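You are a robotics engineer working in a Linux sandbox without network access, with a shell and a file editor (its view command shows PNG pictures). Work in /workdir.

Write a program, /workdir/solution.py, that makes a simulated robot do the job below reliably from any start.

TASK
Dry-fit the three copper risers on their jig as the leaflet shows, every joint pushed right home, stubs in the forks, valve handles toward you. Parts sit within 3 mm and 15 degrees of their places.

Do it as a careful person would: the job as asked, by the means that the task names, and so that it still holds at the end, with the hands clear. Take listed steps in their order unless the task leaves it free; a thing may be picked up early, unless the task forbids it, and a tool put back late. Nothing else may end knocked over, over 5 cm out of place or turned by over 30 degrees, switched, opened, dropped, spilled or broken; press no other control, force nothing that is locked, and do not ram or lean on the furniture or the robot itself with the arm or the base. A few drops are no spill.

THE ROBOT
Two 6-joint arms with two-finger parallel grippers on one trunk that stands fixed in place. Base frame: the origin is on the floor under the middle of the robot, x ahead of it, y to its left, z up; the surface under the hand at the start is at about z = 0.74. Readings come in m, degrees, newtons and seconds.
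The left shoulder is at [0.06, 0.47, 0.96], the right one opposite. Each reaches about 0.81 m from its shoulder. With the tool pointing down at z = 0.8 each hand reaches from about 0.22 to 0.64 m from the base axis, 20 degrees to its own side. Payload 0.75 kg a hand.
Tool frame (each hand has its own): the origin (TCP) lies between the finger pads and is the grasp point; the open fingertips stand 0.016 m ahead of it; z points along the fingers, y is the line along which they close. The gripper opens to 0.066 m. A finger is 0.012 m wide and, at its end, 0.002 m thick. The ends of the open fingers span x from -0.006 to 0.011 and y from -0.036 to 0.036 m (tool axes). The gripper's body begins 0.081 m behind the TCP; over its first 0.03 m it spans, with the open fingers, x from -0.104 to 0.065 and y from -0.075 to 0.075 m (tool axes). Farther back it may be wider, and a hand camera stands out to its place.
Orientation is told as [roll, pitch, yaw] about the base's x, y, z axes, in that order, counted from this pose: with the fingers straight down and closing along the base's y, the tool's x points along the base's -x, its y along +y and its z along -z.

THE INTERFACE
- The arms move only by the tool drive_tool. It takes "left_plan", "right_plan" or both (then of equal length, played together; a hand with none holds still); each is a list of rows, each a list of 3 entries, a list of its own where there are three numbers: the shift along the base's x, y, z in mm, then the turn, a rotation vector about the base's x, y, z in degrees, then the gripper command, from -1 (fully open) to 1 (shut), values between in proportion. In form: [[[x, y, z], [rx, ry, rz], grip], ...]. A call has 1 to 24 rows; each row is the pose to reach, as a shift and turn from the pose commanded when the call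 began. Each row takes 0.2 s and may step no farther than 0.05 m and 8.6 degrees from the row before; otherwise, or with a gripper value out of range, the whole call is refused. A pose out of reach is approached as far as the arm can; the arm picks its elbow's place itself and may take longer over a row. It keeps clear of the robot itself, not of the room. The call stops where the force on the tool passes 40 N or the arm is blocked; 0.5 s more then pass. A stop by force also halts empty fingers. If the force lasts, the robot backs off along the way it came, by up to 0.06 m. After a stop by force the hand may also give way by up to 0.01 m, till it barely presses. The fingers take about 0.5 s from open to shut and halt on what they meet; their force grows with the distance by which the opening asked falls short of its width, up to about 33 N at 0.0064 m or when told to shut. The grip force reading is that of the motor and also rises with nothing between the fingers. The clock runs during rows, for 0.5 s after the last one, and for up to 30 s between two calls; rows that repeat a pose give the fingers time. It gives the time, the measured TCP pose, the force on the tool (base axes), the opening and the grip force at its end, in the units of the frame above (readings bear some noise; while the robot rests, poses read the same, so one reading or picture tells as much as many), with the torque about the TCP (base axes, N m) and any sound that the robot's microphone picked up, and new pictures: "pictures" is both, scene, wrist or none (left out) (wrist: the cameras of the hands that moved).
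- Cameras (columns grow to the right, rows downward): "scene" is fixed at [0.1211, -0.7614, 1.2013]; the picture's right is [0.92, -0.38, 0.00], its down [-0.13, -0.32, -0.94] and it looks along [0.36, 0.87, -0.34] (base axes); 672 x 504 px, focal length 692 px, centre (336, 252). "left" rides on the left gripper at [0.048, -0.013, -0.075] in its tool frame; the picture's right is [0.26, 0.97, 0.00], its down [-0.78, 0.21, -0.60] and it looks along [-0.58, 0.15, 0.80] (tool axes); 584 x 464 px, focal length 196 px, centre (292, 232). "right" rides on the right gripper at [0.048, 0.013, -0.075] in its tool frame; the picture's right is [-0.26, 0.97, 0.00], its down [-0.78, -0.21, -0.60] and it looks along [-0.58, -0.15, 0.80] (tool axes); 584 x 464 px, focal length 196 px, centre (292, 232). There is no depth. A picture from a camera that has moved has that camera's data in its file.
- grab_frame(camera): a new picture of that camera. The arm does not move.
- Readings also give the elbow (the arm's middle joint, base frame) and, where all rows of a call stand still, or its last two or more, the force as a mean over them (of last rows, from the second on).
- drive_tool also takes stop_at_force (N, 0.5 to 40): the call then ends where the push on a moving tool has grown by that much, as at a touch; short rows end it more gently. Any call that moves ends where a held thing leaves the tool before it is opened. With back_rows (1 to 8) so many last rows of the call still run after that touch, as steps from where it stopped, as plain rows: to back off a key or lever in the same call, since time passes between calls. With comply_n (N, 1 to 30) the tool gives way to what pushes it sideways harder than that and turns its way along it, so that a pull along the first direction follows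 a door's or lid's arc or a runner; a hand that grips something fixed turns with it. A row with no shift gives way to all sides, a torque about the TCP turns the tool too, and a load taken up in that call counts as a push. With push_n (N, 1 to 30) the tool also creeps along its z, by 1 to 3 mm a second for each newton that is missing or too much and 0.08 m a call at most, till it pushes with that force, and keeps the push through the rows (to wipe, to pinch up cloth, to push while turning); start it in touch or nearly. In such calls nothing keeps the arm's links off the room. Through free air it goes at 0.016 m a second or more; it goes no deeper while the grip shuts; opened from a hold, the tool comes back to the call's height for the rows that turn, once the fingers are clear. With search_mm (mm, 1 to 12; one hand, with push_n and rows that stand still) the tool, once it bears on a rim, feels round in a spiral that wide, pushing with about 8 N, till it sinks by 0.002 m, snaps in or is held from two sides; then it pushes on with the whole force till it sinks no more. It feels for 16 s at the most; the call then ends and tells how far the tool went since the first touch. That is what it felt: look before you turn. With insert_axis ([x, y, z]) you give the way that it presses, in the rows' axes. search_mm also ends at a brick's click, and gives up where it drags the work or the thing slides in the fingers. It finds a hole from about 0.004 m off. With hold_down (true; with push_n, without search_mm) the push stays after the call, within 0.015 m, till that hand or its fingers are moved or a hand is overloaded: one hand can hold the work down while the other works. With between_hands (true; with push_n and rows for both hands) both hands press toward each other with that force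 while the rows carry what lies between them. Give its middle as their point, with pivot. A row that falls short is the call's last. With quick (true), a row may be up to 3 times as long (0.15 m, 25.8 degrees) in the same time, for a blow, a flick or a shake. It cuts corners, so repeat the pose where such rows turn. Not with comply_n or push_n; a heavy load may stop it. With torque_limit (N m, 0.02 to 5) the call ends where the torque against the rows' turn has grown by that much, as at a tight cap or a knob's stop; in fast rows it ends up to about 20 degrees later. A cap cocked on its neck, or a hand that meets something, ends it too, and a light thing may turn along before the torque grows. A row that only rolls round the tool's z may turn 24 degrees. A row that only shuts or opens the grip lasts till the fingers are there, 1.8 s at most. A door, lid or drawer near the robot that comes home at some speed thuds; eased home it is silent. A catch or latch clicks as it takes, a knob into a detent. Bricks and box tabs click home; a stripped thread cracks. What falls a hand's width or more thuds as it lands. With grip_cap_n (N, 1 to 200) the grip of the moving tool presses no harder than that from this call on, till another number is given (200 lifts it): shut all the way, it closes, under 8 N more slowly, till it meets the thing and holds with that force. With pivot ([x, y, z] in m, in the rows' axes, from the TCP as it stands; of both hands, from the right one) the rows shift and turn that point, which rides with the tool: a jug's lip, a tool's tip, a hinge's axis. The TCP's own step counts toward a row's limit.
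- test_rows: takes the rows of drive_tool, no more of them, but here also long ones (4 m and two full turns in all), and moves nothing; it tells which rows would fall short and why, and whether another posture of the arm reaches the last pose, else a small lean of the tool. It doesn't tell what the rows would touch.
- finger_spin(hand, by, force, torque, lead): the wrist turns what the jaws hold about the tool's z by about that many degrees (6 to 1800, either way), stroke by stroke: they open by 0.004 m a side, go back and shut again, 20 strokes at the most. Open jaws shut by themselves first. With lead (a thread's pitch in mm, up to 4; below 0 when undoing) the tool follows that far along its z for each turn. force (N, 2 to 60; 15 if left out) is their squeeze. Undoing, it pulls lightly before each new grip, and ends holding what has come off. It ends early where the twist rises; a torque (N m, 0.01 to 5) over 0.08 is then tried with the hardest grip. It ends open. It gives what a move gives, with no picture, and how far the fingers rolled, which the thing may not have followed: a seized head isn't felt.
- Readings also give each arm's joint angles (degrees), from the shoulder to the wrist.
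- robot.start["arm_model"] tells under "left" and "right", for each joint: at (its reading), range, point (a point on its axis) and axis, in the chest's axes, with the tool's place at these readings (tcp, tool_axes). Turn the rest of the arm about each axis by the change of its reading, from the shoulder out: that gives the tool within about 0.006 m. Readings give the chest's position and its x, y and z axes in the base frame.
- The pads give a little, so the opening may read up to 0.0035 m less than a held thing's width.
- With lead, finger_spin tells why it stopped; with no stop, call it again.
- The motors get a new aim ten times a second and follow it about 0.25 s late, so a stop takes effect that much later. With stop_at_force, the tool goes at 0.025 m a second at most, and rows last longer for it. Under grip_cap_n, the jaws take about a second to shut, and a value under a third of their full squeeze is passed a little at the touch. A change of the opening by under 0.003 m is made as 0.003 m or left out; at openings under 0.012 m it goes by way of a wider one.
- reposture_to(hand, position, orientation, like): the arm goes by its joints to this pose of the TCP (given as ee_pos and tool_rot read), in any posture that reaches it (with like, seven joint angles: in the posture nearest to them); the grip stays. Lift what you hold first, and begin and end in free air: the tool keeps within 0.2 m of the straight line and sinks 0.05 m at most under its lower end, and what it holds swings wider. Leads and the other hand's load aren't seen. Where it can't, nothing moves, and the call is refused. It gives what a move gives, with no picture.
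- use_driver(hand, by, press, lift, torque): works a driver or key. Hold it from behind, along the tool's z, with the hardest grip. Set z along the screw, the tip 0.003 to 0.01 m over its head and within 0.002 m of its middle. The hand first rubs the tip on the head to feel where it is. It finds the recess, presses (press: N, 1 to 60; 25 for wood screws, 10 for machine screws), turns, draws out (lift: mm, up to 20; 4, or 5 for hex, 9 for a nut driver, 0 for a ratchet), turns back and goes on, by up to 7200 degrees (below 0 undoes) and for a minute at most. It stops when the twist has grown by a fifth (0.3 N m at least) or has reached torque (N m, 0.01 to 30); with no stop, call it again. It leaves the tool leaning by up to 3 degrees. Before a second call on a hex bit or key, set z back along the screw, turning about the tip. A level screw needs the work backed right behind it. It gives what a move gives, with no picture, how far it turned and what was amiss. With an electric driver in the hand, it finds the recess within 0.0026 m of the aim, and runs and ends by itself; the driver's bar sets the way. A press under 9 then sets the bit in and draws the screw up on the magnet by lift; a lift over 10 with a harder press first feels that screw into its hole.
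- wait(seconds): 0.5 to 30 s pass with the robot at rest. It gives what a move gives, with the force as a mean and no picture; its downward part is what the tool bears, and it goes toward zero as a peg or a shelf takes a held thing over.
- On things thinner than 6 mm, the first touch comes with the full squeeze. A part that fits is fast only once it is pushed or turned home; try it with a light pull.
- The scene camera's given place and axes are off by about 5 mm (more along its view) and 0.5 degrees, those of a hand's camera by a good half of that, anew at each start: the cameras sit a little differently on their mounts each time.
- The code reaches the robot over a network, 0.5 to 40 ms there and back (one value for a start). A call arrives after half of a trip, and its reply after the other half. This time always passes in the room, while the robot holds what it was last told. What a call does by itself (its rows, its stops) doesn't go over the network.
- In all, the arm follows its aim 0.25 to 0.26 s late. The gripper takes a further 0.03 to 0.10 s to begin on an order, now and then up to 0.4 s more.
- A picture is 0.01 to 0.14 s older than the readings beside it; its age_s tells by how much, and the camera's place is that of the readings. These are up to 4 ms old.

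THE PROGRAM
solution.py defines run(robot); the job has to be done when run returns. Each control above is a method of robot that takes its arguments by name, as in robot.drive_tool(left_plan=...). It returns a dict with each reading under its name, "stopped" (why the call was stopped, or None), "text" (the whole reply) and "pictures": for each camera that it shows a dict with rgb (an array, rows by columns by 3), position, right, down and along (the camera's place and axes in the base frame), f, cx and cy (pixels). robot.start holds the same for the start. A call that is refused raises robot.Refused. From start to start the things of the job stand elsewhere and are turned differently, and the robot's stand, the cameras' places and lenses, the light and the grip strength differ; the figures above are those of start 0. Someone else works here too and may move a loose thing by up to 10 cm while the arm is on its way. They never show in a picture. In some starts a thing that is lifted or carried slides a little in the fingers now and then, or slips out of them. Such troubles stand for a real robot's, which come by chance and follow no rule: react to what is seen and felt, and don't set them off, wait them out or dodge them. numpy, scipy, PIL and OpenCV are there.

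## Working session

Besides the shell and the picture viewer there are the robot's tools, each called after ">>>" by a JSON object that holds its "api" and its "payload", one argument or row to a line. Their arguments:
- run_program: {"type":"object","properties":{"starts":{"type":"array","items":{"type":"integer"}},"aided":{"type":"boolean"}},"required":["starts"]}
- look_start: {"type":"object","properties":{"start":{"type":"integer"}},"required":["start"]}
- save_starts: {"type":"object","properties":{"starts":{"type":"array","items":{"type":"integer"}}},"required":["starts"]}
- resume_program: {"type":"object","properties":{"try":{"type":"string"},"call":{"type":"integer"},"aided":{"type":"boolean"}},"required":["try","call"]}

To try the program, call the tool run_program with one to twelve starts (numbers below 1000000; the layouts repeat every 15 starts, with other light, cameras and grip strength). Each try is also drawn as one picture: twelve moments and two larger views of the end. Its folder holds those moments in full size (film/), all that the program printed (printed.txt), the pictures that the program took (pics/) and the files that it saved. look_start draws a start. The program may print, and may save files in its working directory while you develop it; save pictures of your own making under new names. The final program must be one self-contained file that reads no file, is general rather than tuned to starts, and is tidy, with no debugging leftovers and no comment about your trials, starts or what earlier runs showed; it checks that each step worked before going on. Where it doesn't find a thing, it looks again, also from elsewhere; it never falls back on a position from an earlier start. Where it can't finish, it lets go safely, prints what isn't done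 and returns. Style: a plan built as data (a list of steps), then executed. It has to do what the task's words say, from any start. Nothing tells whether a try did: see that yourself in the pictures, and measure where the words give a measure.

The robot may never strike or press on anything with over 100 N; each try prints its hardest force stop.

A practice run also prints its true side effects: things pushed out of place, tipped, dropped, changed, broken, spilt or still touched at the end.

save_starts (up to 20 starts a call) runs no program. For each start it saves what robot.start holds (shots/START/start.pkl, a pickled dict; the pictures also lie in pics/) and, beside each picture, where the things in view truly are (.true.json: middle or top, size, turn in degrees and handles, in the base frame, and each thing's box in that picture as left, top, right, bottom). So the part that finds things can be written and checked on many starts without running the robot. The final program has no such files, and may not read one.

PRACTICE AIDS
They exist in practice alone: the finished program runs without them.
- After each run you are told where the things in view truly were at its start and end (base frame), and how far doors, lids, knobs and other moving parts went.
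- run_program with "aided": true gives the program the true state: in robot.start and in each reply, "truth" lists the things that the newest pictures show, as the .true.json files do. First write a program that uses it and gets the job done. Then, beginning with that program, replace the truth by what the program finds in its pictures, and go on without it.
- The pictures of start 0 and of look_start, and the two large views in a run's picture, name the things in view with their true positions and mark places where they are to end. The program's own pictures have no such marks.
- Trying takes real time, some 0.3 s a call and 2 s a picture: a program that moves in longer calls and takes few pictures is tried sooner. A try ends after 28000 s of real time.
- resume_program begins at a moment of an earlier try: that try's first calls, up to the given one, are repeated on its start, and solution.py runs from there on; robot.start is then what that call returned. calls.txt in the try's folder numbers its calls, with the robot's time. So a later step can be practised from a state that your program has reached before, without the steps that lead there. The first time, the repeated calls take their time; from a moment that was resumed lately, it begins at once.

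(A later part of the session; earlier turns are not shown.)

>>> {"api": "resume_program", "payload": {
  "try": "034_start0",
  "call": 590,
  "aided": true
}}

```text
start 0: the program ran to its end; ended at 2007 s after 454 calls; force stops 0; side effects: rs valve2 is still touched; picture: runs/036_start0/film.png
truly, at the start (base frame, m): medium cut tube middle [0.408, 0.172, 0.778], turned 90.0 degrees; medium cut tube middle [0.456, 0.218, 0.778], turned 90.0 degrees; medium cut tube middle [0.504, 0.172, 0.778], turned 90.0 degrees; bright copper tee middle [0.299, 0.065, 0.749], turned -164.0 degrees; bright copper tee middle [0.309, -0.16, 0.749], turned -178.0 degrees; bright copper elbow middle [0.367, -0.015, 0.749], turned 149.0 degrees; long cut tube middle [0.613, -0.201, 0.748], turned 8.0 degrees; bright end cap middle [0.643, 0.16, 0.747], turned -131.0 degrees; long cut tube middle [0.432, -0.066, 0.748], turned -3.0 degrees; bright end cap middle [0.629, -0.126, 0.747], turned 5.0 degrees; long cut tube middle [0.39, -0.107, 0.748], turned -11.0 degrees; bright end cap middle [0.296, -0.031, 0.747], turned 83.0 degrees; short cut tube middle [0.465, 0.277, 0.762], turned -109.0 degrees; short cut tube middle [0.353, 0.333, 0.762], turned 53.0 degrees; red-handled ball valve middle [0.612, -0.007, 0.765], turned -178.0 degrees; water hammer arrester middle [0.512, 0.249, 0.78], turned -34.0 degrees
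truly, at the end (base frame, m): medium cut tube middle [0.545, 0.0, 0.8], turned -40.0 degrees; medium cut tube middle [0.545, -0.08, 0.797], turned 90.0 degrees; medium cut tube middle [0.545, 0.08, 0.801], turned -4.0 degrees; bright copper tee middle [0.537, 0.081, 0.845], turned -90.0 degrees; bright copper tee middle [0.537, 0.0, 0.845], turned 90.0 degrees; bright copper elbow middle [0.536, -0.08, 0.836], turned 91.0 degrees; long cut tube middle [0.483, -0.08, 0.845], turned 88.0 degrees; bright end cap middle [0.442, 0.08, 0.844], turned 90.0 degrees; long cut tube middle [0.484, 0.0, 0.845], turned 45.0 degrees; bright end cap middle [0.44, -0.081, 0.844], turned 90.0 degrees; long cut tube middle [0.483, 0.081, 0.845], turned 23.0 degrees; bright end cap middle [0.452, -0.007, 0.747], turned 24.0 degrees; short cut tube middle [0.545, 0.0, 0.88], turned 121.0 degrees; short cut tube middle [0.549, 0.079, 0.889], turned -8.0 degrees; red-handled ball valve middle [0.305, 0.17, 0.765], turned -149.0 degrees; water hammer arrester middle [0.512, 0.249, 0.78], turned -34.0 degrees
Trying again: the blue valve does not go home on the cold riser.
Trying again: the blue valve does not go home on the cold riser.
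```

```bash
cd /workdir; cat runs/036_start0/exp.txt | sed -E 's/(cap|long|medi)\([^)]*\) ?//g' | cut -c1-260
```

```text
[590 3s] take blue valve@[-153, 112] L c4.0 hold[0, 0, 20] d2 az-16/t20/r-2 > az55/t20/r-0 STAGE[-170, 80, 7]
[593 9s]   sight True 0.55 [ 1.2 -1.2 -0.7] [-0. -0. -0.] [397.3 113.4 761.6] 
[597 15s]   width 0.0232
[603 28s]   set down
[603 28s] take blue valve@[-170, 81] L c3.8 hold[0, 0, 20] d2 az25/t50/r-0 > az-15/t50/r-0
[606 31s]   sight True 0.56 [ 2.4  0.  -0.4] [-0. -0. -3.] [381.   83.7 761.9] 
[609 38s]   width 0.0224
[611 51s]   watch d93 axis85 own100
[613 53s]   meas [ 0.7  0.8 30.2] tilt 1 0.50 0.37 bias [ 0.8  0.1 -0.5] slip [-2.6  1.2 -0.8] [-1. -1. -1.] shor[0.7 0.2 -1.0|0 -0 0] tee(537,0,845 t180 y90) shor(545,-1,880 t0 y140)
[615 57s]      hover [15.3  0.8]
[617 58s]   meas [ 0.2  1.9 15.5] tilt 0 0.45 0.40 bias [ 0.2 -0.4 -0.9] slip [-2.1  1.1 -2.1] [-1. -2. -0.] shor[-0.1 0.2 -0.3|1 -0 -0] tee(537,0,845 t180 y90) shor(545,0,880 t0 y140)
[619 61s]      hover [15.5  0.9]
[620 64s]      push to 8.2 0.5N -> 13.6 aside 1.1 [-4.4, 4.6, 3.9]
[621 67s]      hover [15.9  0.1]
[622 70s]      push to 8.2 0.5N -> 14.1 aside 2.5 [0.7, -0.1, 2.8]
[623 74s]      hover [17.6  1.1]
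[624 77s]      push to 8.2 0.5N -> 13.6 aside 0.6 [-6.0, 7.9, 3.8]
[626 78s]   meas [ 0.8  0.  14.1] tilt 0 0.38 0.48 bias [ 0.1 -0.3 -0.9] slip [-2.8  1.3 -2. ] [-1. -1. -0.] shor[-0.1 -0.1 -0.3|1 1 -0] tee(537,-1,845 t180 y90) shor(545,-1,879 t1 y139)
[629 86s]      hover [15.9  1. ]
[630 88s]      push to 8.2 0.5N -> 14.3 aside 1.7 [-2.4, 3.2, 3.6]
[631 91s]      hover [16.4  1.1]
[632 94s]      push to 8.2 0.5N -> 14.1 aside 1.0 [-1.6, 3.0, 3.6]
[633 97s]      hover [17.5  0.8]
[634 101s]      push to 8.2 0.5N -> 14.0 aside 1.4 [-3.8, 3.6, 3.7]
[636 102s]   meas [ 0.5 -1.5 14.2] tilt 0 0.37 0.50 bias [ 0.1 -0.2 -1. ] slip [-2.8  1.3 -2.1] [-1. -1. -0.] shor[0.1 -0.2 -0.4|1 -0 -0] tee(537,-1,845 t180 y90) shor(545,-1,879 t1 y138)
[637 106s]      hover [17.   0.6]
[638 109s]      push to 8.2 0.5N -> 14.4 aside 1.9 [-0.4, 1.8, 4.2]
[639 111s]      hover [17.2  0.4]
[640 115s]      push to 8.2 0.5N -> 14.6 aside 1.4 [-2.0, 2.5, 4.5]
[641 119s]      hover [18.   0.3]
[642 122s]      push to 8.2 0.5N -> 14.3 aside 1.8 [-4.3, 5.1, 4.6]
[644 124s]   meas [-0.1 -2.8 15. ] tilt 0 0.41 0.52 bias [ 0.3 -0.4 -1.3] slip [-2.5  1.2 -2.3] [-1. -1. -0.] shor[0.4 0.2 -0.9|-2 1 0] tee(538,-1,845 t179 y89) shor(546,-2,879 t2 y138)
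[645 128s]      hover [16.   0.3]
[647 130s]   meas [ 0.1  0.3 16.1] tilt 0 0.50 0.51 bias [ 0.7 -0.4 -1.5] slip [-2.6  1.2 -2.2] [-1. -1. -0.] shor[0.3 0.3 -0.7|-1 0 -0] tee(538,-1,845 t179 y89) shor(546,-2,880 t1 y138)
[647 130s]      hover [16.1  0.4]
[648 134s]      push to 8.2 0.5N -> 15.1 aside 1.2 [-5.6, 6.8, 4.5]
[649 138s]      hover [16.1  0.4]
[650 142s]      push to 8.2 0.5N -> 15.0 aside 2.7 [0.0, 0.3, 4.9]
[651 146s]      hover [15.9  0.5]
[652 150s]      push to 8.2 0.5N -> 15.1 aside 1.6 [-5.2, 6.8, 4.0]
[654 151s]   meas [ 0.9 -1.  15.5] tilt 1 0.41 0.49 bias [ 0.8 -0.4 -1.8] slip [-2.6  1.2 -2.2] [-1. -1. -0.] shor[0.5 0.6 -0.8|-1 1 0] tee(537,-1,845 t179 y89) shor(546,-2,879 t2 y137)
[655 155s]      hover [15.8  0.7]
[656 159s]      push to 8.2 0.5N -> 15.2 aside 1.0 [-5.7, 7.9, 3.7]
[656 159s]      hover [15.2  1. ]
[657 162s]      push to 8.2 0.5N -> 15.1 aside 1.1 [-3.4, 5.0, 5.7]
[657 162s]      hover [15.1  1.1]
[658 165s]      push to 8.2 0.5N -> 15.1 aside 1.3 [-3.1, 4.0, 5.5]
[660 167s]   meas None 0.24 0.50 bias [ 0.8 -0.8 -2.1] slip [-2.6  1.1 -2.3] [-1. -1. -0.] shor[0.6 0.2 -0.5|1 1 -0] tee(538,-1,845 t179 y89) shor(546,-1,879 t2 y136)
[662 169s]   meas [ 1.   1.3 16. ] tilt 1 0.30 0.50 bias [ 1.1 -1.  -2.6] slip [-2.5  1.1 -2.3] [-1. -1. -0.] shor[0.2 0.1 -0.9|1 0 -0] tee(538,-1,845 t179 y89) shor(546,-1,879 t2 y136)
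[663 171s]      hover [15.9  1.1]
[664 174s]      push to 8.2 0.5N -> 16.0 aside 1.5 [0.1, 0.7, 5.1]
[666 180s]      hover [17.8  0.2]
[667 183s]      push to 8.2 0.5N -> 15.9 aside 1.0 [-4.5, 6.6, 6.1]
[667 183s]      hover [15.9  1. ]
[668 186s]      push to 8.2 0.5N -> 16.3 aside 2.2 [-1.5, 3.1, 6.1]
[670 187s]   meas [ 0.6 -1.9 16.3] tilt 1 0.39 0.51 bias [ 1.1 -1.1 -2.9] slip [-2.5  1.1 -2.3] [-1. -1. -0.] shor[0.4 0.2 -0.7|1 1 -0] tee(538,-1,845 t178 y89) shor(546,-2,879 t2 y134)
[671 189s]      hover [16.1  1.1]
[672 193s]      push to 8.2 0.5N -> 16.1 aside 1.5 [-0.6, 1.3, 6.1]
[673 195s]      hover [16.  1.]
[674 198s]      push to 8.2 0.5N -> 15.8 aside 1.1 [-2.6, 2.8, 6.9]
[674 198s]      hover [15.8  1.1]
[675 200s]      push to 8.2 0.5N -> 15.8 aside 1.1 [-3.9, 5.4, 6.4]
[677 202s]   meas [ 0.1 -1.1 16.7] tilt 1 0.44 0.50 bias [ 1.3 -1.6 -3.2] slip [-2.6  0.9 -2.4] [-0. -1. -0.] shor[0.7 0.1 -1.0|-1 2 0] tee(538,-1,845 t179 y88) shor(546,-1,879 t2 y134)
[677 202s]      hover [16.7  1.1]
[678 205s]      push to 8.2 0.5N -> 16.7 aside 1.2 [-0.5, 0.2, 8.1]
[678 205s]      hover [16.7  1.2]
[679 209s]      push to 8.2 0.5N -> 16.9 aside 1.1 [-2.7, 3.2, 7.1]
[679 209s]      hover [16.9  1.1]
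[680 212s]      push to 8.2 0.5N -> 16.6 aside 1.3 [-2.8, 4.1, 7.2]
[682 214s]   meas [ 0.5  0.7 16.9] tilt 1 0.32 0.53 bias [ 1.6 -1.6 -3.7] slip [-2.4  0.9 -2.5] [-1. -1. -0.] shor[1.1 -0.3 -0.9|0 1 -0] tee(538,-1,845 t179 y89) shor(547,-1,879 t3 y134)
[682 214s]      hover [16.9  0.8]
[683 217s]      push to 8.2 0.5N -> 17.4 aside 1.8 [-1.0, 0.7, 7.9]
[685 221s]      hover [16.8  0.9]
[686 223s]      push to 8.2 0.5N -> 17.1 aside 1.5 [0.4, 1.3, 8.4]
[688 227s]      hover [16.9  0.5]
[689 229s]      push to 8.2 0.5N -> 17.4 aside 1.1 [1.8, -1.2, 8.4]
[691 231s]   meas [ 0.5 -0.9 17.5] tilt 2 0.38 0.51 bias [ 2.2 -1.7 -3.9] slip [-3.   1.  -2.2] [-0. -2. -0.] shor[1.4 -0.3 -0.7|1 1 -0] tee(538,-1,845 t178 y88) shor(547,-2,879 t3 y133)
[691 231s]      hover [17.5  1. ]
[692 234s]      push to 8.2 0.5N -> 17.1 aside 0.8 [-3.8, 5.3, 8.5]
[692 234s]      hover [17.1  0.8]
[693 237s]      push to 8.2 0.5N -> 17.0 aside 3.3 [-2.2, 2.5, 8.5]
[697 246s]      hover [18.1  0.7]
[698 249s]      push to 8.2 0.5N -> 17.2 aside 2.1 [-6.2, 7.0, 7.4]
[700 250s]   meas [ 0.9 -1.  17.4] tilt 1 0.30 0.52 bias [ 2.8 -1.5 -4.1] slip [-3.1  1.2 -1.9] [-1. -2. -1.] shor[1.8 -0.6 -0.7|1 1 -0] tee(538,-1,845 t178 y88) shor(548,-2,879 t3 y129)
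[702 255s]      hover [17.8  0.4]
[703 258s]      push to 8.2 0.5N -> 17.5 aside 2.6 [-5.4, 5.7, 6.9]
[706 265s]      hover [17.3  1.2]
[707 268s]      push to 8.2 0.5N -> 16.9 aside 4.0 [-4.2, 6.4, 8.7]
[711 279s]      hover [18.1  1.5]
[712 282s]      push to 8.2 0.5N -> 17.3 aside 1.3 [-2.7, 5.5, 8.5]
[714 284s]   meas [ 0.9 -1.3 18.4] tilt 0 0.47 0.53 bias [ 2.9 -1.9 -4.9] slip [-2.6  1.  -2.3] [-1. -2. -1.] shor[1.6 -0.4 -1.2|-0 -0 0] tee(538,-1,845 t178 y89) shor(547,-2,879 t3 y130)
[717 290s]      hover [18.2  1. ]
[718 293s]      push to 8.2 0.5N -> 18.3 aside 1.0 [-2.3, 4.0, 10.5]
[718 293s]      hover [18.3  1. ]
[719 296s]      push to 8.2 0.5N -> 18.2 aside 1.5 [0.1, 0.5, 11.6]
[720 298s]      hover [18.3  0.7]
[721 301s]      push to 8.2 0.5N -> 18.3 aside 1.0 [-3.2, 5.4, 9.4]
[723 302s]   meas None 0.30 0.52 bias [ 3.  -2.2 -5.2] slip [-2.3  0.8 -2.6] [-0. -1. -1.] shor[0.9 0.2 -1.0|-1 2 -0] tee(538,-1,845 t179 y89) shor(547,-1,879 t3 y130)
[725 314s]   watch d133 axis32 own95
[727 316s]   meas [ 0.5 -1.3 16.5] tilt 0 0.48 0.43 bias [ 3.1 -2.5 -5.1] slip [-2.5  0.9 -2.5] [-0. -2. -1.] shor[0.6 0.2 0.8|-1 2 0] tee(538,-1,845 t178 y89) shor(547,-2,879 t3 y130)
[728 318s]      hover [16.4  0.6]
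[729 321s]      push to 8.2 0.5N -> 16.5 aside 0.4 [-1.1, 1.4, 10.1]
[729 321s]      hover [16.5  0.4]
[730 324s]      push to 8.2 0.5N -> 16.3 aside 1.1 [-3.1, 4.9, 10.0]
[730 324s]      hover [16.3  1.1]
[731 327s]      push to 8.2 0.5N -> 16.3 aside 1.3 [2.4, -2.7, 9.8]
[733 328s]   meas [ 1.4  0.1 16.2] tilt 0 0.53 0.44 bias [ 3.  -2.9 -4.8] slip [-2.2  0.8 -2.6] [-0. -1. -1.] shor[-0.0 0.2 0.6|1 1 -0] tee(538,-1,845 t178 y89) shor(547,-2,879 t3 y130)
[737 338s]      hover [16.4  1.1]
[738 341s]      push to 8.2 0.5N -> 16.4 aside 0.9 [-0.3, 2.6, 9.6]
[738 341s]      hover [16.4  0.9]
[739 344s]      push to 8.2 0.5N -> 16.4 aside 2.2 [4.5, -4.2, 11.1]
[740 347s]      hover [16.3  0.4]
[741 350s]      push to 8.2 0.5N -> 16.5 aside 1.3 [0.5, 0.7, 10.9]
[743 352s]   meas [-0.4 -1.4 16.8] tilt 1 0.46 0.44 bias [ 2.9 -2.9 -4.6] slip [-2.3  0.7 -2.7] [-0. -2. -1.] shor[0.9 0.4 0.2|0 2 0] tee(538,-1,845 t178 y89) shor(547,-2,879 t3 y130)
[744 354s]      hover [16.7  0.1]
[745 356s]      push to 8.2 0.5N -> 16.6 aside 1.1 [-1.6, 3.3, 9.0]
[745 356s]      hover [16.6  1.1]
[746 359s]      push to 8.2 0.5N -> 16.5 aside 0.2 [-1.9, 3.6, 9.2]
[746 359s]      hover [16.5  0.2]
[747 362s]      push to 8.2 0.5N -> 16.7 aside 1.1 [-1.6, 3.2, 8.7]
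[749 364s]   meas [ 1.1 -1.6 16.2] tilt 1 0.53 0.44 bias [ 3.1 -3.  -4.6] slip [-2.5  0.6 -2.7] [-0. -2. -1.] shor[0.4 0.4 0.8|-1 1 -0] tee(538,-1,845 t178 y89) shor(547,-2,879 t3 y130)
[750 367s]      hover [16.1  1.1]
[751 369s]      push to 8.2 0.5N -> 16.1 aside 1.2 [-3.3, 4.7, 10.0]
[751 369s]      hover [16.1  1.2]
[752 372s]      push to 8.2 0.5N -> 16.1 aside 2.0 [4.1, -4.3, 10.2]
[754 376s]      hover [16.1  0.9]
[755 379s]      push to 8.2 0.5N -> 16.0 aside 0.3 [1.8, 0.0, 10.1]
[757 380s]   meas [ 0.6  0.1 16.4] tilt 0 0.48 0.42 bias [ 2.9 -3.  -4.7] slip [-2.2  0.6 -2.8] [-0. -2. -1.] shor[-0.1 0.8 0.4|-0 1 0] tee(538,-1,845 t179 y89) shor(547,-1,879 t3 y130)
[757 380s]      hover [16.4  0.6]
[758 383s]      push to 8.2 0.5N -> 16.3 aside 1.3 [0.6, -0.1, 9.4]
[759 385s]      hover [16.5  0.8]
[760 390s]      push to 8.2 0.5N -> 16.3 aside 0.6 [-3.0, 4.5, 9.9]
[760 390s]      hover [16.3  0.6]
[761 394s]      push to 8.2 0.5N -> 16.3 aside 0.4 [-2.4, 4.5, 9.9]
[763 396s]   meas [ 0.4  0.2 16.5] tilt 1 0.46 0.43 bias [ 2.9 -2.8 -4.7] slip [-2.4  0.7 -2.7] [-0. -2. -1.] shor[-0.0 0.5 0.3|-1 1 0] tee(538,-1,845 t179 y89) shor(547,-1,879 t3 y130)
[763 396s]      hover [16.5  0.5]
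[764 399s]      push to 8.2 0.5N -> 16.7 aside 0.6 [1.0, 0.0, 9.1]
[764 399s]      hover [16.7  0.6]
[765 402s]      push to 8.2 0.5N -> 16.6 aside 1.2 [2.0, -1.3, 9.9]
[765 402s]      hover [16.6  1.2]
[766 406s]      push to 8.2 0.5N -> 16.6 aside 1.1 [-0.3, 0.7, 9.2]
[768 408s]   meas [ 0.8  0.2 16.9] tilt 1 0.53 0.44 bias [ 2.9 -2.9 -4.8] slip [-2.7  0.8 -2.5] [-0. -2. -1.] shor[0.2 0.1 0.0|-0 2 -0] tee(538,-1,845 t179 y89) shor(547,-2,879 t3 y130)
[768 408s]      hover [16.9  0.8]
[769 413s]      push to 8.2 0.5N -> 17.3 aside 1.8 [2.4, -0.8, 8.5]
[770 415s]      hover [17.   0.6]
[771 418s]      push to 8.2 0.5N -> 17.1 aside 1.4 [-1.8, 3.3, 9.9]
[772 420s]      hover [16.7  0.4]
[773 423s]      push to 8.2 0.5N -> 17.1 aside 2.0 [2.5, -1.6, 8.8]
[775 425s]   meas [-0.4 -1.4 16.9] tilt 1 0.44 0.45 bias [ 3.1 -3.3 -4.5] slip [-2.5  0.8 -2.6] [-0. -2. -1.] shor[1.0 -0.3 -0.0|-1 2 -0] tee(538,-2,845 t178 y88) shor(547,-3,879 t3 y129)
[776 428s]      hover [16.6  0.2]
[777 432s]      push to 8.2 0.5N -> 16.4 aside 2.5 [-2.4, 3.6, 10.4]
[778 437s]      hover [17.5  1.1]
[779 440s]      push to 8.2 0.5N -> 16.8 aside 0.9 [-4.2, 6.0, 8.5]
[779 440s]      hover [16.8  0.9]
[780 445s]      push to 8.2 0.5N -> 16.7 aside 1.6 [-1.6, 4.1, 9.9]
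[782 447s]   meas [ 3.1 -1.2 15.4] tilt 1 0.51 0.45 bias [ 3.1 -3.3 -4.3] slip [-2.7  1.  -2.4] [-1. -2. -1.] shor[0.0 0.1 1.0|-0 -0 -0] tee(538,-2,845 t178 y88) shor(548,-3,879 t4 y127)
[784 456s]      hover [16.5  1.1]
[786 458s]   meas [-1.6  0.2 17.6] tilt 1 0.38 0.42 bias [ 2.4 -3.5 -4.4] slip [-2.5  0.8 -2.6] [-0. -2. -1.] shor[0.2 0.5 0.1|0 1 -0] tee(537,-1,845 t179 y88) shor(545,-1,880 t1 y127)
[787 463s]      hover [17.5  0.3]
[788 467s]      push to 8.2 0.5N -> 16.9 aside 2.2 [-2.1, 3.8, 7.8]
[792 475s]      hover [16.3  3.4]
[793 479s]      push to 8.2 0.5N -> 16.7 aside 1.2 [-2.2, 3.9, 10.0]
[793 479s]      hover [16.7  1.2]
[794 483s]      push to 8.2 0.5N -> 16.6 aside 1.0 [-2.5, 4.3, 9.0]
[796 485s]   meas [ 1.7  0.2 16.2] tilt 0 0.50 0.45 bias [ 2.7 -3.9 -4.1] slip [-2.7  0.9 -2.4] [-0. -2. -1.] shor[-0.4 0.2 0.2|0 1 -0] tee(537,-1,845 t178 y88) shor(547,-2,879 t3 y126)
[799 499s]      hover [16.9  0.8]
[800 504s]      push to 8.2 0.5N -> 16.3 aside 1.5 [-4.1, 5.9, 8.0]
[803 516s]      hover [17.   1.1]
[804 521s]      push to 8.2 0.5N -> 16.4 aside 2.1 [0.2, 2.3, 7.5]
[805 526s]      hover [16.8  0.9]
[806 530s]      push to 8.2 0.5N -> 16.0 aside 1.7 [-1.6, 4.5, 9.8]
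[808 532s]   meas [ 2.1 -0.8 16.2] tilt 1 0.39 0.42 bias [ 2.6 -3.8 -4.1] slip [-3.   1.1 -2.2] [-1. -2. -1.] shor[-0.1 1.0 0.2|0 0 0] tee(537,-1,845 t178 y88) shor(546,-2,879 t3 y125)
[809 537s]      hover [16.7  0.2]
[810 540s]      push to 8.2 0.5N -> 16.3 aside 2.6 [-2.2, 2.4, 8.4]
[811 545s]      hover [16.9  0.4]
[812 549s]      push to 8.2 0.5N -> 16.3 aside 2.4 [0.3, 1.8, 8.6]
[813 555s]      hover [16.9  0.3]
[814 559s]      push to 8.2 0.5N -> 16.3 aside 2.9 [0.5, 1.3, 8.5]
[816 562s]   meas [ 0.3 -1.1 16.4] tilt 1 0.45 0.43 bias [ 2.6 -4.3 -3.9] slip [-2.5  0.9 -2.6] [-0. -2. -1.] shor[0.9 0.6 -0.1|1 0 0] tee(537,-2,845 t178 y87) shor(546,-3,879 t3 y124)
[816 562s]      hover [16.4  1.2]
[817 566s]      push to 8.2 0.5N -> 16.3 aside 2.0 [-1.2, 1.0, 8.9]
[818 572s]      hover [17.   0.5]
[819 576s]      push to 8.2 0.5N -> 16.2 aside 2.2 [-4.7, 6.0, 8.4]
[820 581s]      hover [16.6  0.1]
[821 585s]      push to 8.2 0.5N -> 16.2 aside 2.2 [-4.9, 6.8, 9.4]
[823 588s]   meas [ 1.9 -1.3 16. ] tilt 2 0.41 0.44 bias [ 2.5 -4.1 -3.7] slip [-2.8  0.9 -2.4] [-0. -2. -1.] shor[0.8 0.2 -0.0|1 1 0] tee(538,-2,845 t177 y88) shor(547,-4,879 t4 y123)
[824 594s]      hover [16.6  0.6]
[825 599s]      push to 8.2 0.5N -> 16.1 aside 1.9 [-4.0, 5.6, 9.3]
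[826 605s]      hover [17.2  0.8]
[827 609s]      push to 8.2 0.5N -> 16.0 aside 2.3 [-3.1, 4.5, 8.5]
[828 615s]      hover [16.7  0.8]
[829 620s]      push to 8.2 0.5N -> 16.2 aside 2.1 [-3.8, 4.0, 6.3]
[831 630s] RECOVER the blue valve does not go home on the cold riser ['persist', 'mount', 'join']
[837 649s]   set down
[837 649s] == recovered, missing [] clock 1651 cpu 19
[837 649s] take blue valve@[-170, 80] L c3.7 hold[0, 0, 20] d2 az25/t50/r-0 > az-15/t50/r-0
[842 658s]   sight True 0.57 [ 0.9 -0.2  0. ] [ 0. -1. -1.] [379.7  82.5 762.2] 
[845 665s]   width 0.0224
[847 680s]   watch d99 axis84 own98
[849 683s]   meas [ 2.1  1.8 29.6] tilt 2 0.48 0.39 bias [-0.1 -0.2 -0. ] slip [-1.9  1.1 -1.5] [-1. -2. -1.] shor[-0.5 0.7 -0.6|0 -0 -0] tee(537,0,845 t180 y90) shor(545,0,880 t0 y124)
[850 687s]      hover [14.8  0.5]
[852 689s]   meas [-0.5  1.7 14.7] tilt 1 0.51 0.41 bias [-0.5 -0.8 -0.4] slip [-1.6  1.2 -2.2] [-1. -1. -0.] shor[-0.5 0.5 0.2|1 0 0] tee(537,0,845 t180 y90) shor(545,0,880 t0 y124)
[853 691s]      hover [16.3  0.3]
[854 695s]      push to 8.2 0.5N -> 13.3 aside 1.7 [-2.6, 3.4, 4.0]
[856 702s]      hover [18.   0.4]
[857 706s]      push to 8.2 0.5N -> 13.6 aside 1.8 [0.7, -0.7, 3.8]
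[858 711s]      hover [17.3  0.3]
[859 715s]      push to 8.2 0.5N -> 13.3 aside 1.3 [-4.6, 6.4, 2.4]
[861 717s]   meas [-0.  -0.5 12.7] tilt 1 0.50 0.41 bias [-0.9 -0.6  0.2] slip [-0.8  0.9 -2.5] [-0. -1. -1.] shor[0.3 -0.3 -0.2|-1 0 0] tee(537,0,845 t179 y89) shor(546,-1,879 t1 y123)
[864 730s]      hover [17.8  1.2]
[866 732s]   meas [ 0.4  0.5 17.8] tilt 1 0.59 0.49 bias [-0.2 -1.1  0.4] slip [-0.9  0.8 -2.7] [-0. -1. -1.] shor[-0.1 0.5 -0.4|-0 -0 -0] tee(537,0,845 t180 y90) shor(545,0,880 t0 y123)
[866 732s]      hover [17.8  0.6]
[867 736s]      push to 8.2 0.5N -> 13.0 aside 0.6 [-3.0, 5.1, 3.4]
[868 741s]      hover [15.7  0.7]
[869 745s]      push to 8.2 0.5N -> 12.7 aside 0.9 [-5.5, 8.4, 3.6]
[873 759s]      hover [16.9  0.4]
[874 762s]      push to 8.2 0.5N -> 13.1 aside 1.1 [-2.7, 4.3, 3.0]
[876 764s]   meas [ 0.2 -1.3 12.9] tilt 0 0.64 0.49 bias [-0.7 -1.2  0.2] slip [-0.5  0.7 -3.1] [-1. -1. -1.] shor[-0.1 1.2 -0.1|-0 1 0] tee(537,0,845 t179 y90) shor(545,1,879 t1 y124)
[877 770s]      hover [15.   0.5]
[878 777s]   watch d135 axis96 own76
[880 779s]   meas [ 1.   0.6 15.8] tilt 0 0.41 0.53 bias [-0.9 -1.3 -0. ] slip [-1.1  1.  -2.6] [-1. -1. -1.] shor[0.6 -0.2 -0.5|-1 -1 -0] tee(537,1,845 t180 y90) shor(545,1,880 t0 y123)
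[880 779s]      hover [15.8  1.2]
[881 783s]      push to 8.2 0.5N -> 13.6 aside 0.6 [-5.6, 8.4, 3.0]
[882 788s]      hover [16.5  0.2]
[883 793s]      push to 8.2 0.5N -> 13.5 aside 1.4 [-2.0, 3.4, 2.8]
[884 798s]      hover [16.9  0.5]
[885 801s]      push to 8.2 0.5N -> 13.4 aside 1.0 [-5.7, 7.9, 3.7]
[887 804s]   meas [-2.8 -0.7 13.3] tilt 0 0.47 0.51 bias [-0.4 -1.6 -0.3] slip [-0.7  0.8 -3. ] [-1. -1. -1.] shor[2.0 0.9 -0.2|-0 2 -0] tee(537,0,845 t179 y90) shor(546,1,879 t2 y124)
[888 809s]      hover [15.   0.8]
[890 811s]   meas [-2.2  0.1 14.3] tilt 0 0.58 0.51 bias [-0.2 -1.6 -0.3] slip [-0.7  0.8 -3. ] [-1. -1. -1.] shor[1.8 1.0 0.4|-0 -2 -0] tee(538,0,845 t179 y90) shor(546,1,880 t1 y123)
[891 814s]      hover [15.9  0.7]
[892 817s]      push to 8.2 0.5N -> 12.6 aside 0.8 [-5.5, 8.2, 2.4]
[893 822s]      hover [16.2  0.5]
[894 826s]      push to 8.2 0.5N -> 12.8 aside 1.5 [-2.9, 3.6, 2.8]
[896 833s]      hover [17.1  1.2]
[897 837s]      push to 8.2 0.5N -> 12.8 aside 0.9 [-5.4, 7.5, 3.0]
[899 839s]   meas [-0.2  1.1 13.1] tilt 0 0.55 0.50 bias [ 0.4 -2.1 -0.1] slip [-0.8  0.9 -2.9] [-1. -1. -1.] shor[1.1 0.1 0.1|1 1 0] tee(537,0,845 t180 y89) shor(545,-1,879 t0 y123)
[901 846s]      hover [16.3  1.1]
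[903 858s]   watch d144 axis35 own99
[905 861s]   meas [ 2.2  0.2 16.1] tilt 1 0.53 0.42 bias [ 0.9 -1.9 -0.2] slip [-1.2  1.  -2.4] [-1. -1. -1.] shor[-1.5 0.4 0.2|0 -1 -0] tee(537,0,845 t180 y89) shor(545,0,880 t0 y123)
[907 866s]      hover [16.6  1.1]
[908 870s]      push to 8.2 0.5N -> 12.9 aside 1.1 [-6.6, 7.9, 3.1]
[909 874s]      hover [16.5  0.7]
[910 878s]      push to 8.2 0.5N -> 12.9 aside 0.9 [-1.8, 2.2, 3.2]
[911 882s]      hover [16.4  0.5]
[912 886s]      push to 8.2 0.5N -> 12.9 aside 1.4 [-6.4, 7.2, 3.5]
[914 888s]   meas [-1.4  0.6 13.2] tilt 0 0.58 0.44 bias [ 0.9 -2.  -0.3] slip [-1.2  0.9 -2.6] [-0. -1. -1.] shor[0.3 -0.5 -0.0|0 1 -0] tee(538,-1,845 t179 y89) shor(547,-1,879 t2 y122)
[916 895s]      hover [16.   0.8]
[918 897s]   meas [-1.2 -0.  16.8] tilt 0 0.52 0.45 bias [ 0.8 -1.9 -0.4] slip [-1.3  0.8 -2.6] [-0. -1. -1.] shor[0.0 -0.2 -0.3|0 -1 0] tee(538,-1,845 t179 y89) shor(547,-1,880 t1 y122)
[918 897s]      hover [16.8  1.2]
[919 902s]      push to 8.2 0.5N -> 13.9 aside 1.1 [-6.4, 7.1, 3.2]
[920 906s]      hover [15.7  0.6]
[921 910s]      push to 8.2 0.5N -> 13.8 aside 0.9 [-4.0, 4.6, 4.1]
[922 914s]      hover [15.7  0.4]
[923 918s]      push to 8.2 0.5N -> 14.2 aside 1.9 [-0.2, 0.2, 3.8]
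[925 920s]   meas [ 0.4 -1.5 14.4] tilt 1 0.33 0.44 bias [ 0.8 -1.7 -0.6] slip [-1.3  0.9 -2.5] [-1. -1. -1.] shor[0.1 -0.1 -0.3|1 1 0] tee(539,-1,845 t178 y88) shor(547,-2,880 t2 y121)
[927 927s]      hover [17.   0.1]
[928 931s]      push to 8.2 0.5N -> 14.0 aside 1.2 [-6.4, 7.6, 3.0]
[929 936s]      hover [16.2  0.7]
[930 940s]      push to 8.2 0.5N -> 14.0 aside 0.9 [-5.8, 7.7, 3.1]
[931 944s]      hover [16.8  0.6]
[932 948s]      push to 8.2 0.5N -> 13.8 aside 1.5 [-6.2, 8.0, 4.8]
[934 951s]   meas [-0.8 -0.6 12.7] tilt 1 0.59 0.44 bias [ 1.7 -1.8 -0.2] slip [-1.   0.8 -2.7] [-0. -1. -1.] shor[0.8 0.0 0.2|-0 1 -0] tee(538,0,845 t179 y89) shor(547,-1,879 t2 y121)
[935 956s]      hover [16.7  0.7]
[936 961s]   watch d117 axis43 own102
[938 963s]   meas [-0.8 -1.1 16.2] tilt 1 0.58 0.48 bias [ 1.9 -2.1 -0.5] slip [-0.8  0.8 -2.9] [-1. -1. -1.] shor[0.5 0.5 -0.2|-2 -1 0] tee(538,0,845 t179 y89) shor(547,-1,880 t1 y121)
[939 965s]      hover [16.1  0.3]
[940 969s]      push to 8.2 0.5N -> 13.4 aside 1.5 [-4.9, 6.8, 3.8]
[941 973s]      hover [16.7  0.4]
[942 977s]      push to 8.2 0.5N -> 13.5 aside 0.9 [-6.4, 8.0, 3.7]
[945 984s]      hover [15.6  0.5]
[946 988s]      push to 8.2 0.5N -> 13.2 aside 0.9 [-7.4, 7.7, 3.9]
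[948 989s]   meas [-0.3  0.5 13. ] tilt 2 0.60 0.47 bias [ 2.2 -2.7 -0.4] slip [-0.9  0.8 -2.9] [-1. -1. -1.] shor[0.3 0.5 -0.0|-2 1 0] tee(538,-1,845 t179 y88) shor(547,-2,879 t2 y120)
[949 994s]      hover [15.3  1. ]
[951 996s]   meas [-0.8  2.9 14.4] tilt 0 0.57 0.48 bias [ 2.2 -2.8 -0.4] slip [-0.6  0.7 -3. ] [-0. -1. -1.] shor[0.0 0.3 0.5|1 0 -0] tee(538,-1,845 t179 y88) shor(547,-1,880 t1 y119)
[952 999s]      hover [16.5  0.6]
[954 1001s]   meas [ 0.2  0.2 16.9] tilt 1 0.53 0.46 bias [ 2.5 -3.  -0.2] slip [-0.6  0.7 -3.2] [-0. -1. -1.] shor[0.1 0.5 -0.1|1 -0 -0] tee(538,-1,845 t179 y88) shor(547,-1,880 t1 y119)
[954 1001s]      hover [16.9  0.3]
[955 1005s]      push to 8.2 0.5N -> 13.8 aside 2.2 [1.4, -0.6, 4.0]
[956 1010s]      hover [15.4  0.4]
[957 1013s]      push to 8.2 0.5N -> 13.0 aside 1.6 [-4.2, 4.8, 3.8]
[958 1017s]      hover [15.1  0.3]
[959 1020s]      push to 8.2 0.5N -> 7.7 aside 0.6 [-1.8, 2.0, 1.4]
[961 1022s]   meas [ 1.5 -0.1  8.5] tilt 0 0.31 0.42 bias [ 2.6 -3.3 -0.7] slip [-0.4  0.7 -3.2] [-0. -1. -1.] shor[-1.2 -0.2 -0.4|-1 -1 -0] tee(537,-1,845 t178 y88) shor(544,-3,880 t3 y119)
[962 1028s]      push to 1.0 2N -> 0.4 aside 0.9 [-4.5, 5.5, 3.1]
[963 1032s]      push to -0.5 5N -> -0.2 aside 2.1 [-2.5, 4.3, 8.7]
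[966 1038s]   meas [-0.2  2.1  1.6] tilt 0 0.38 0.40 bias [ 0.9 -3.  -1.6] slip [ 1.2  0.1 -4.4] [ 0. -0. -1.] shor[0.0 -0.5 -0.1|-2 1 0] tee(537,-1,845 t179 y89) shor(545,-1,880 t0 y120)
[969 1047s]      hover [16.6  0.9]
[970 1069s]   watch d167 axis61 own45
[972 1071s]   meas [ 0.8 -2.  18.7] tilt 1 0.48 0.51 bias [ 1.5 -2.3 -1.4] slip [-0.2  0.4 -3.5] [-0. -1. -1.] shor[1.9 0.7 -0.6|0 -1 0] tee(537,0,845 t180 y89) shor(545,0,880 t0 y120)
[973 1073s]      hover [18.1  0.4]
[974 1077s]      push to 8.2 0.5N -> 8.2 aside 0.3 [-4.2, 5.5, 0.3]
[976 1079s]   meas [2.  1.7 8. ] tilt 0 0.47 0.56 bias [ 1.3 -2.2 -1.8] slip [-0.6  0.7 -3.2] [-0. -1. -1.] shor[0.7 -0.5 0.0|1 -1 0] tee(537,-1,845 t179 y89) shor(545,-1,880 t1 y119)
[977 1084s]      hover [17.7  0.2]
[979 1086s]   meas [ 1.7  0.2 18.2] tilt 0 0.46 0.57 bias [ 1.4 -1.7 -1.7] slip [-1.2  0.8 -2.6] [-0. -1. -1.] shor[1.1 -0.1 -0.7|0 -1 0] tee(537,0,845 t180 y89) shor(545,0,880 t0 y119)
[980 1089s]      hover [16.7  0.3]
[981 1092s]      push to 8.2 0.5N -> 15.4 aside 2.3 [-0.5, 0.9, 4.9]
[982 1096s]      hover [16.3  0.2]
[983 1100s]      push to 8.2 0.5N -> 15.4 aside 1.4 [-2.5, 4.1, 4.4]
[984 1104s]      hover [15.9  0.2]
[985 1108s]      push to 8.2 0.5N -> 15.4 aside 1.9 [0.8, 0.9, 4.1]
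[987 1110s]   meas [ 2.9 -1.7 15.3] tilt 0 0.42 0.58 bias [ 1.5 -2.  -1.9] slip [-1.3  0.8 -2.6] [-0. -1. -1.] shor[-0.9 -0.0 -0.4|-2 0 -0] tee(537,-1,845 t179 y88) shor(546,-1,879 t1 y118)
[989 1118s]      hover [16.7  0.8]
[991 1120s]   meas [-0.7  0.1 17. ] tilt 1 0.40 0.56 bias [ 1.4 -1.8 -1.9] slip [-1.4  0.8 -2.5] [-0. -2. -1.] shor[0.8 -0.4 -0.6|-0 -1 -0] tee(537,0,845 t180 y89) shor(545,-1,880 t0 y118)
[991 1120s]      hover [17.   0.7]
[992 1124s]      push to 8.2 0.5N -> 15.2 aside 1.7 [-5.9, 8.3, 5.2]
[993 1128s]      hover [15.8  0.3]
[994 1132s]      push to 8.2 0.5N -> 15.3 aside 1.7 [-5.8, 7.2, 4.0]
[995 1137s]      hover [15.5  0.4]
[996 1140s]      push to 8.2 0.5N -> 15.0 aside 1.1 [-4.4, 6.2, 4.9]
[998 1142s]   meas [ 0.7 -1.2 15.4] tilt 1 0.46 0.59 bias [ 1.1 -1.3 -2.4] slip [-1.2  0.8 -2.7] [-0. -1. -1.] shor[1.1 0.3 -0.6|-1 -0 -0] tee(537,0,845 t179 y89) shor(546,0,879 t2 y118)
[999 1147s]      hover [16.5  0.4]
[1000 1152s]      push to 8.2 0.5N -> 15.5 aside 1.3 [-2.3, 3.2, 5.4]
[1001 1156s]      hover [16.1  0.7]
[1002 1160s]      push to 8.2 0.5N -> 15.7 aside 1.3 [-2.8, 2.7, 4.3]
[1003 1164s]      hover [16.3  0.8]
[1004 1168s]      push to 8.2 0.5N -> 15.8 aside 1.6 [-5.6, 7.3, 4.2]
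[1006 1170s]   meas [ 0.3 -0.6 16.3] tilt 0 0.43 0.60 bias [ 1.4 -1.6 -3.2] slip [-1.1  0.7 -2.7] [-0. -1. -1.] shor[1.0 -0.3 -0.4|-1 -0 -0] tee(537,0,845 t180 y89) shor(546,0,879 t2 y119)
[1006 1170s]      hover [16.3  0.7]
[1007 1174s]      push to 8.2 0.5N -> 16.3 aside 1.6 [2.0, -2.5, 4.7]
[1008 1179s]      hover [16.7  0.3]
[1009 1183s]      push to 8.2 0.5N -> 16.1 aside 1.6 [-5.4, 6.1, 5.8]
[1013 1196s]      hover [16.8  0.9]
[1014 1200s]      push to 8.2 0.5N -> 16.0 aside 1.4 [-3.4, 6.3, 6.2]
[1016 1202s]   meas [ 1.3 -1.1 16.1] tilt 1 0.49 0.61 bias [ 1.5 -1.5 -3.3] slip [-1.1  0.8 -2.7] [-0. -1. -1.] shor[1.0 0.2 -0.4|-1 -0 -0] tee(537,0,845 t179 y90) shor(546,0,879 t2 y120)
[1017 1207s]      hover [16.5  0.9]
[1018 1211s]      push to 8.2 0.5N -> 16.2 aside 1.7 [0.2, 0.2, 6.5]
[1021 1220s]      hover [16.8  0.3]
[1022 1223s]      push to 8.2 0.5N -> 16.2 aside 1.5 [-5.7, 7.0, 5.5]
[1025 1231s]      hover [16.1  1.1]
[1026 1235s]      push to 8.2 0.5N -> 15.9 aside 1.3 [-3.0, 3.2, 6.9]
[1028 1237s]   meas [-0.1 -1.2 16.5] tilt 0 0.48 0.60 bias [ 1.4 -1.2 -3.7] slip [-1.1  0.7 -2.8] [-0. -1. -1.] shor[1.5 -0.2 -0.5|-1 -0 -0] tee(537,-1,845 t179 y90) shor(545,-1,879 t2 y120)
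[1030 1242s]      hover [16.7  0.5]
[1031 1246s]      push to 8.2 0.5N -> 16.6 aside 0.6 [-4.2, 4.9, 7.7]
[1031 1246s]      hover [16.6  0.6]
[1032 1250s]      push to 8.2 0.5N -> 16.4 aside 0.9 [2.9, -0.9, 7.8]
[1032 1250s]      hover [16.4  0.9]
[1033 1254s]      push to 8.2 0.5N -> 16.5 aside 2.1 [3.5, -4.3, 9.4]
[1035 1255s]   meas [ 2.  -1.4 15.5] tilt 1 0.43 0.60 bias [ 2.3 -1.9 -3.4] slip [-1.2  0.7 -2.7] [-0. -1. -1.] shor[0.6 0.5 0.2|0 -2 0] tee(537,-1,845 t179 y89) shor(546,-2,879 t2 y120)
[1037 1263s]      hover [16.8  0.8]
[1038 1267s]      push to 8.2 0.5N -> 15.8 aside 1.4 [-4.0, 5.4, 6.8]
[1039 1271s]      hover [16.5  0.4]
[1040 1274s]      push to 8.2 0.5N -> 15.8 aside 1.4 [-2.5, 2.9, 7.0]
[1041 1278s]      hover [16.1  0.2]
[1042 1282s]      push to 8.2 0.5N -> 15.8 aside 1.7 [-2.8, 3.5, 6.5]
[1044 1291s] Traceback (most recent call last):
  File "/workdir/dev/trial.py", line 66, in trial
    try: body(j)
         ~~~~^^^
  File "solution.py", line 5, in body
    j.work()
    ~~~~~~^^
  File "/workdir/dev/sol.py", line 1829, in work
    self.persist(self.mount, step)
    ~~~~~~~~~~~~^^^^^^^^^^^^^^^^^^
  File "/workdir/dev/sol.py", line 1823, in persist
    raise trouble
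  File "/workdir/dev/sol.py", line 1819, in persist
    return action(*arguments)
  File "/workdir/dev/trial.py", line 19, in g
    r=f(j,*a,**k)
  File "/workdir/dev/sol.py", line 1779, in mount
    self.join(arm, step, visit)
    ~~~~~~~~~^^^^^^^^^^^^^^^^^^
  File "/workdir/dev/sol.py", line 1760, in join
    raise Trouble(f"the {step.part} does not go home on the {step.riser} riser")
sol.Trouble: the blue valve does not go home on the cold riser

[1044 1291s] == crash clock 2007 cpu 43
```

```bash
cd /workdir; ls; wc -l src/*.py; cat solution.py
```

```text
build.py
dev
pics
runs
shots
solution.py
src
start0
tmp
  157 src/a_base.py
  358 src/b_shapes.py
  230 src/c_arms.py
  154 src/d_vision.py
  214 src/e_survey.py
  183 src/f_plan.py
  247 src/g_job.py
  286 src/h_work.py
 1829 total
import sys; sys.path.insert(0,'/workdir/dev')
from trial import *
sol.TRIES=2
def body(j):
    j.work()
def run(robot): trial(robot,body,'/workdir/runs/034_start0/cp0590.pkl')
```

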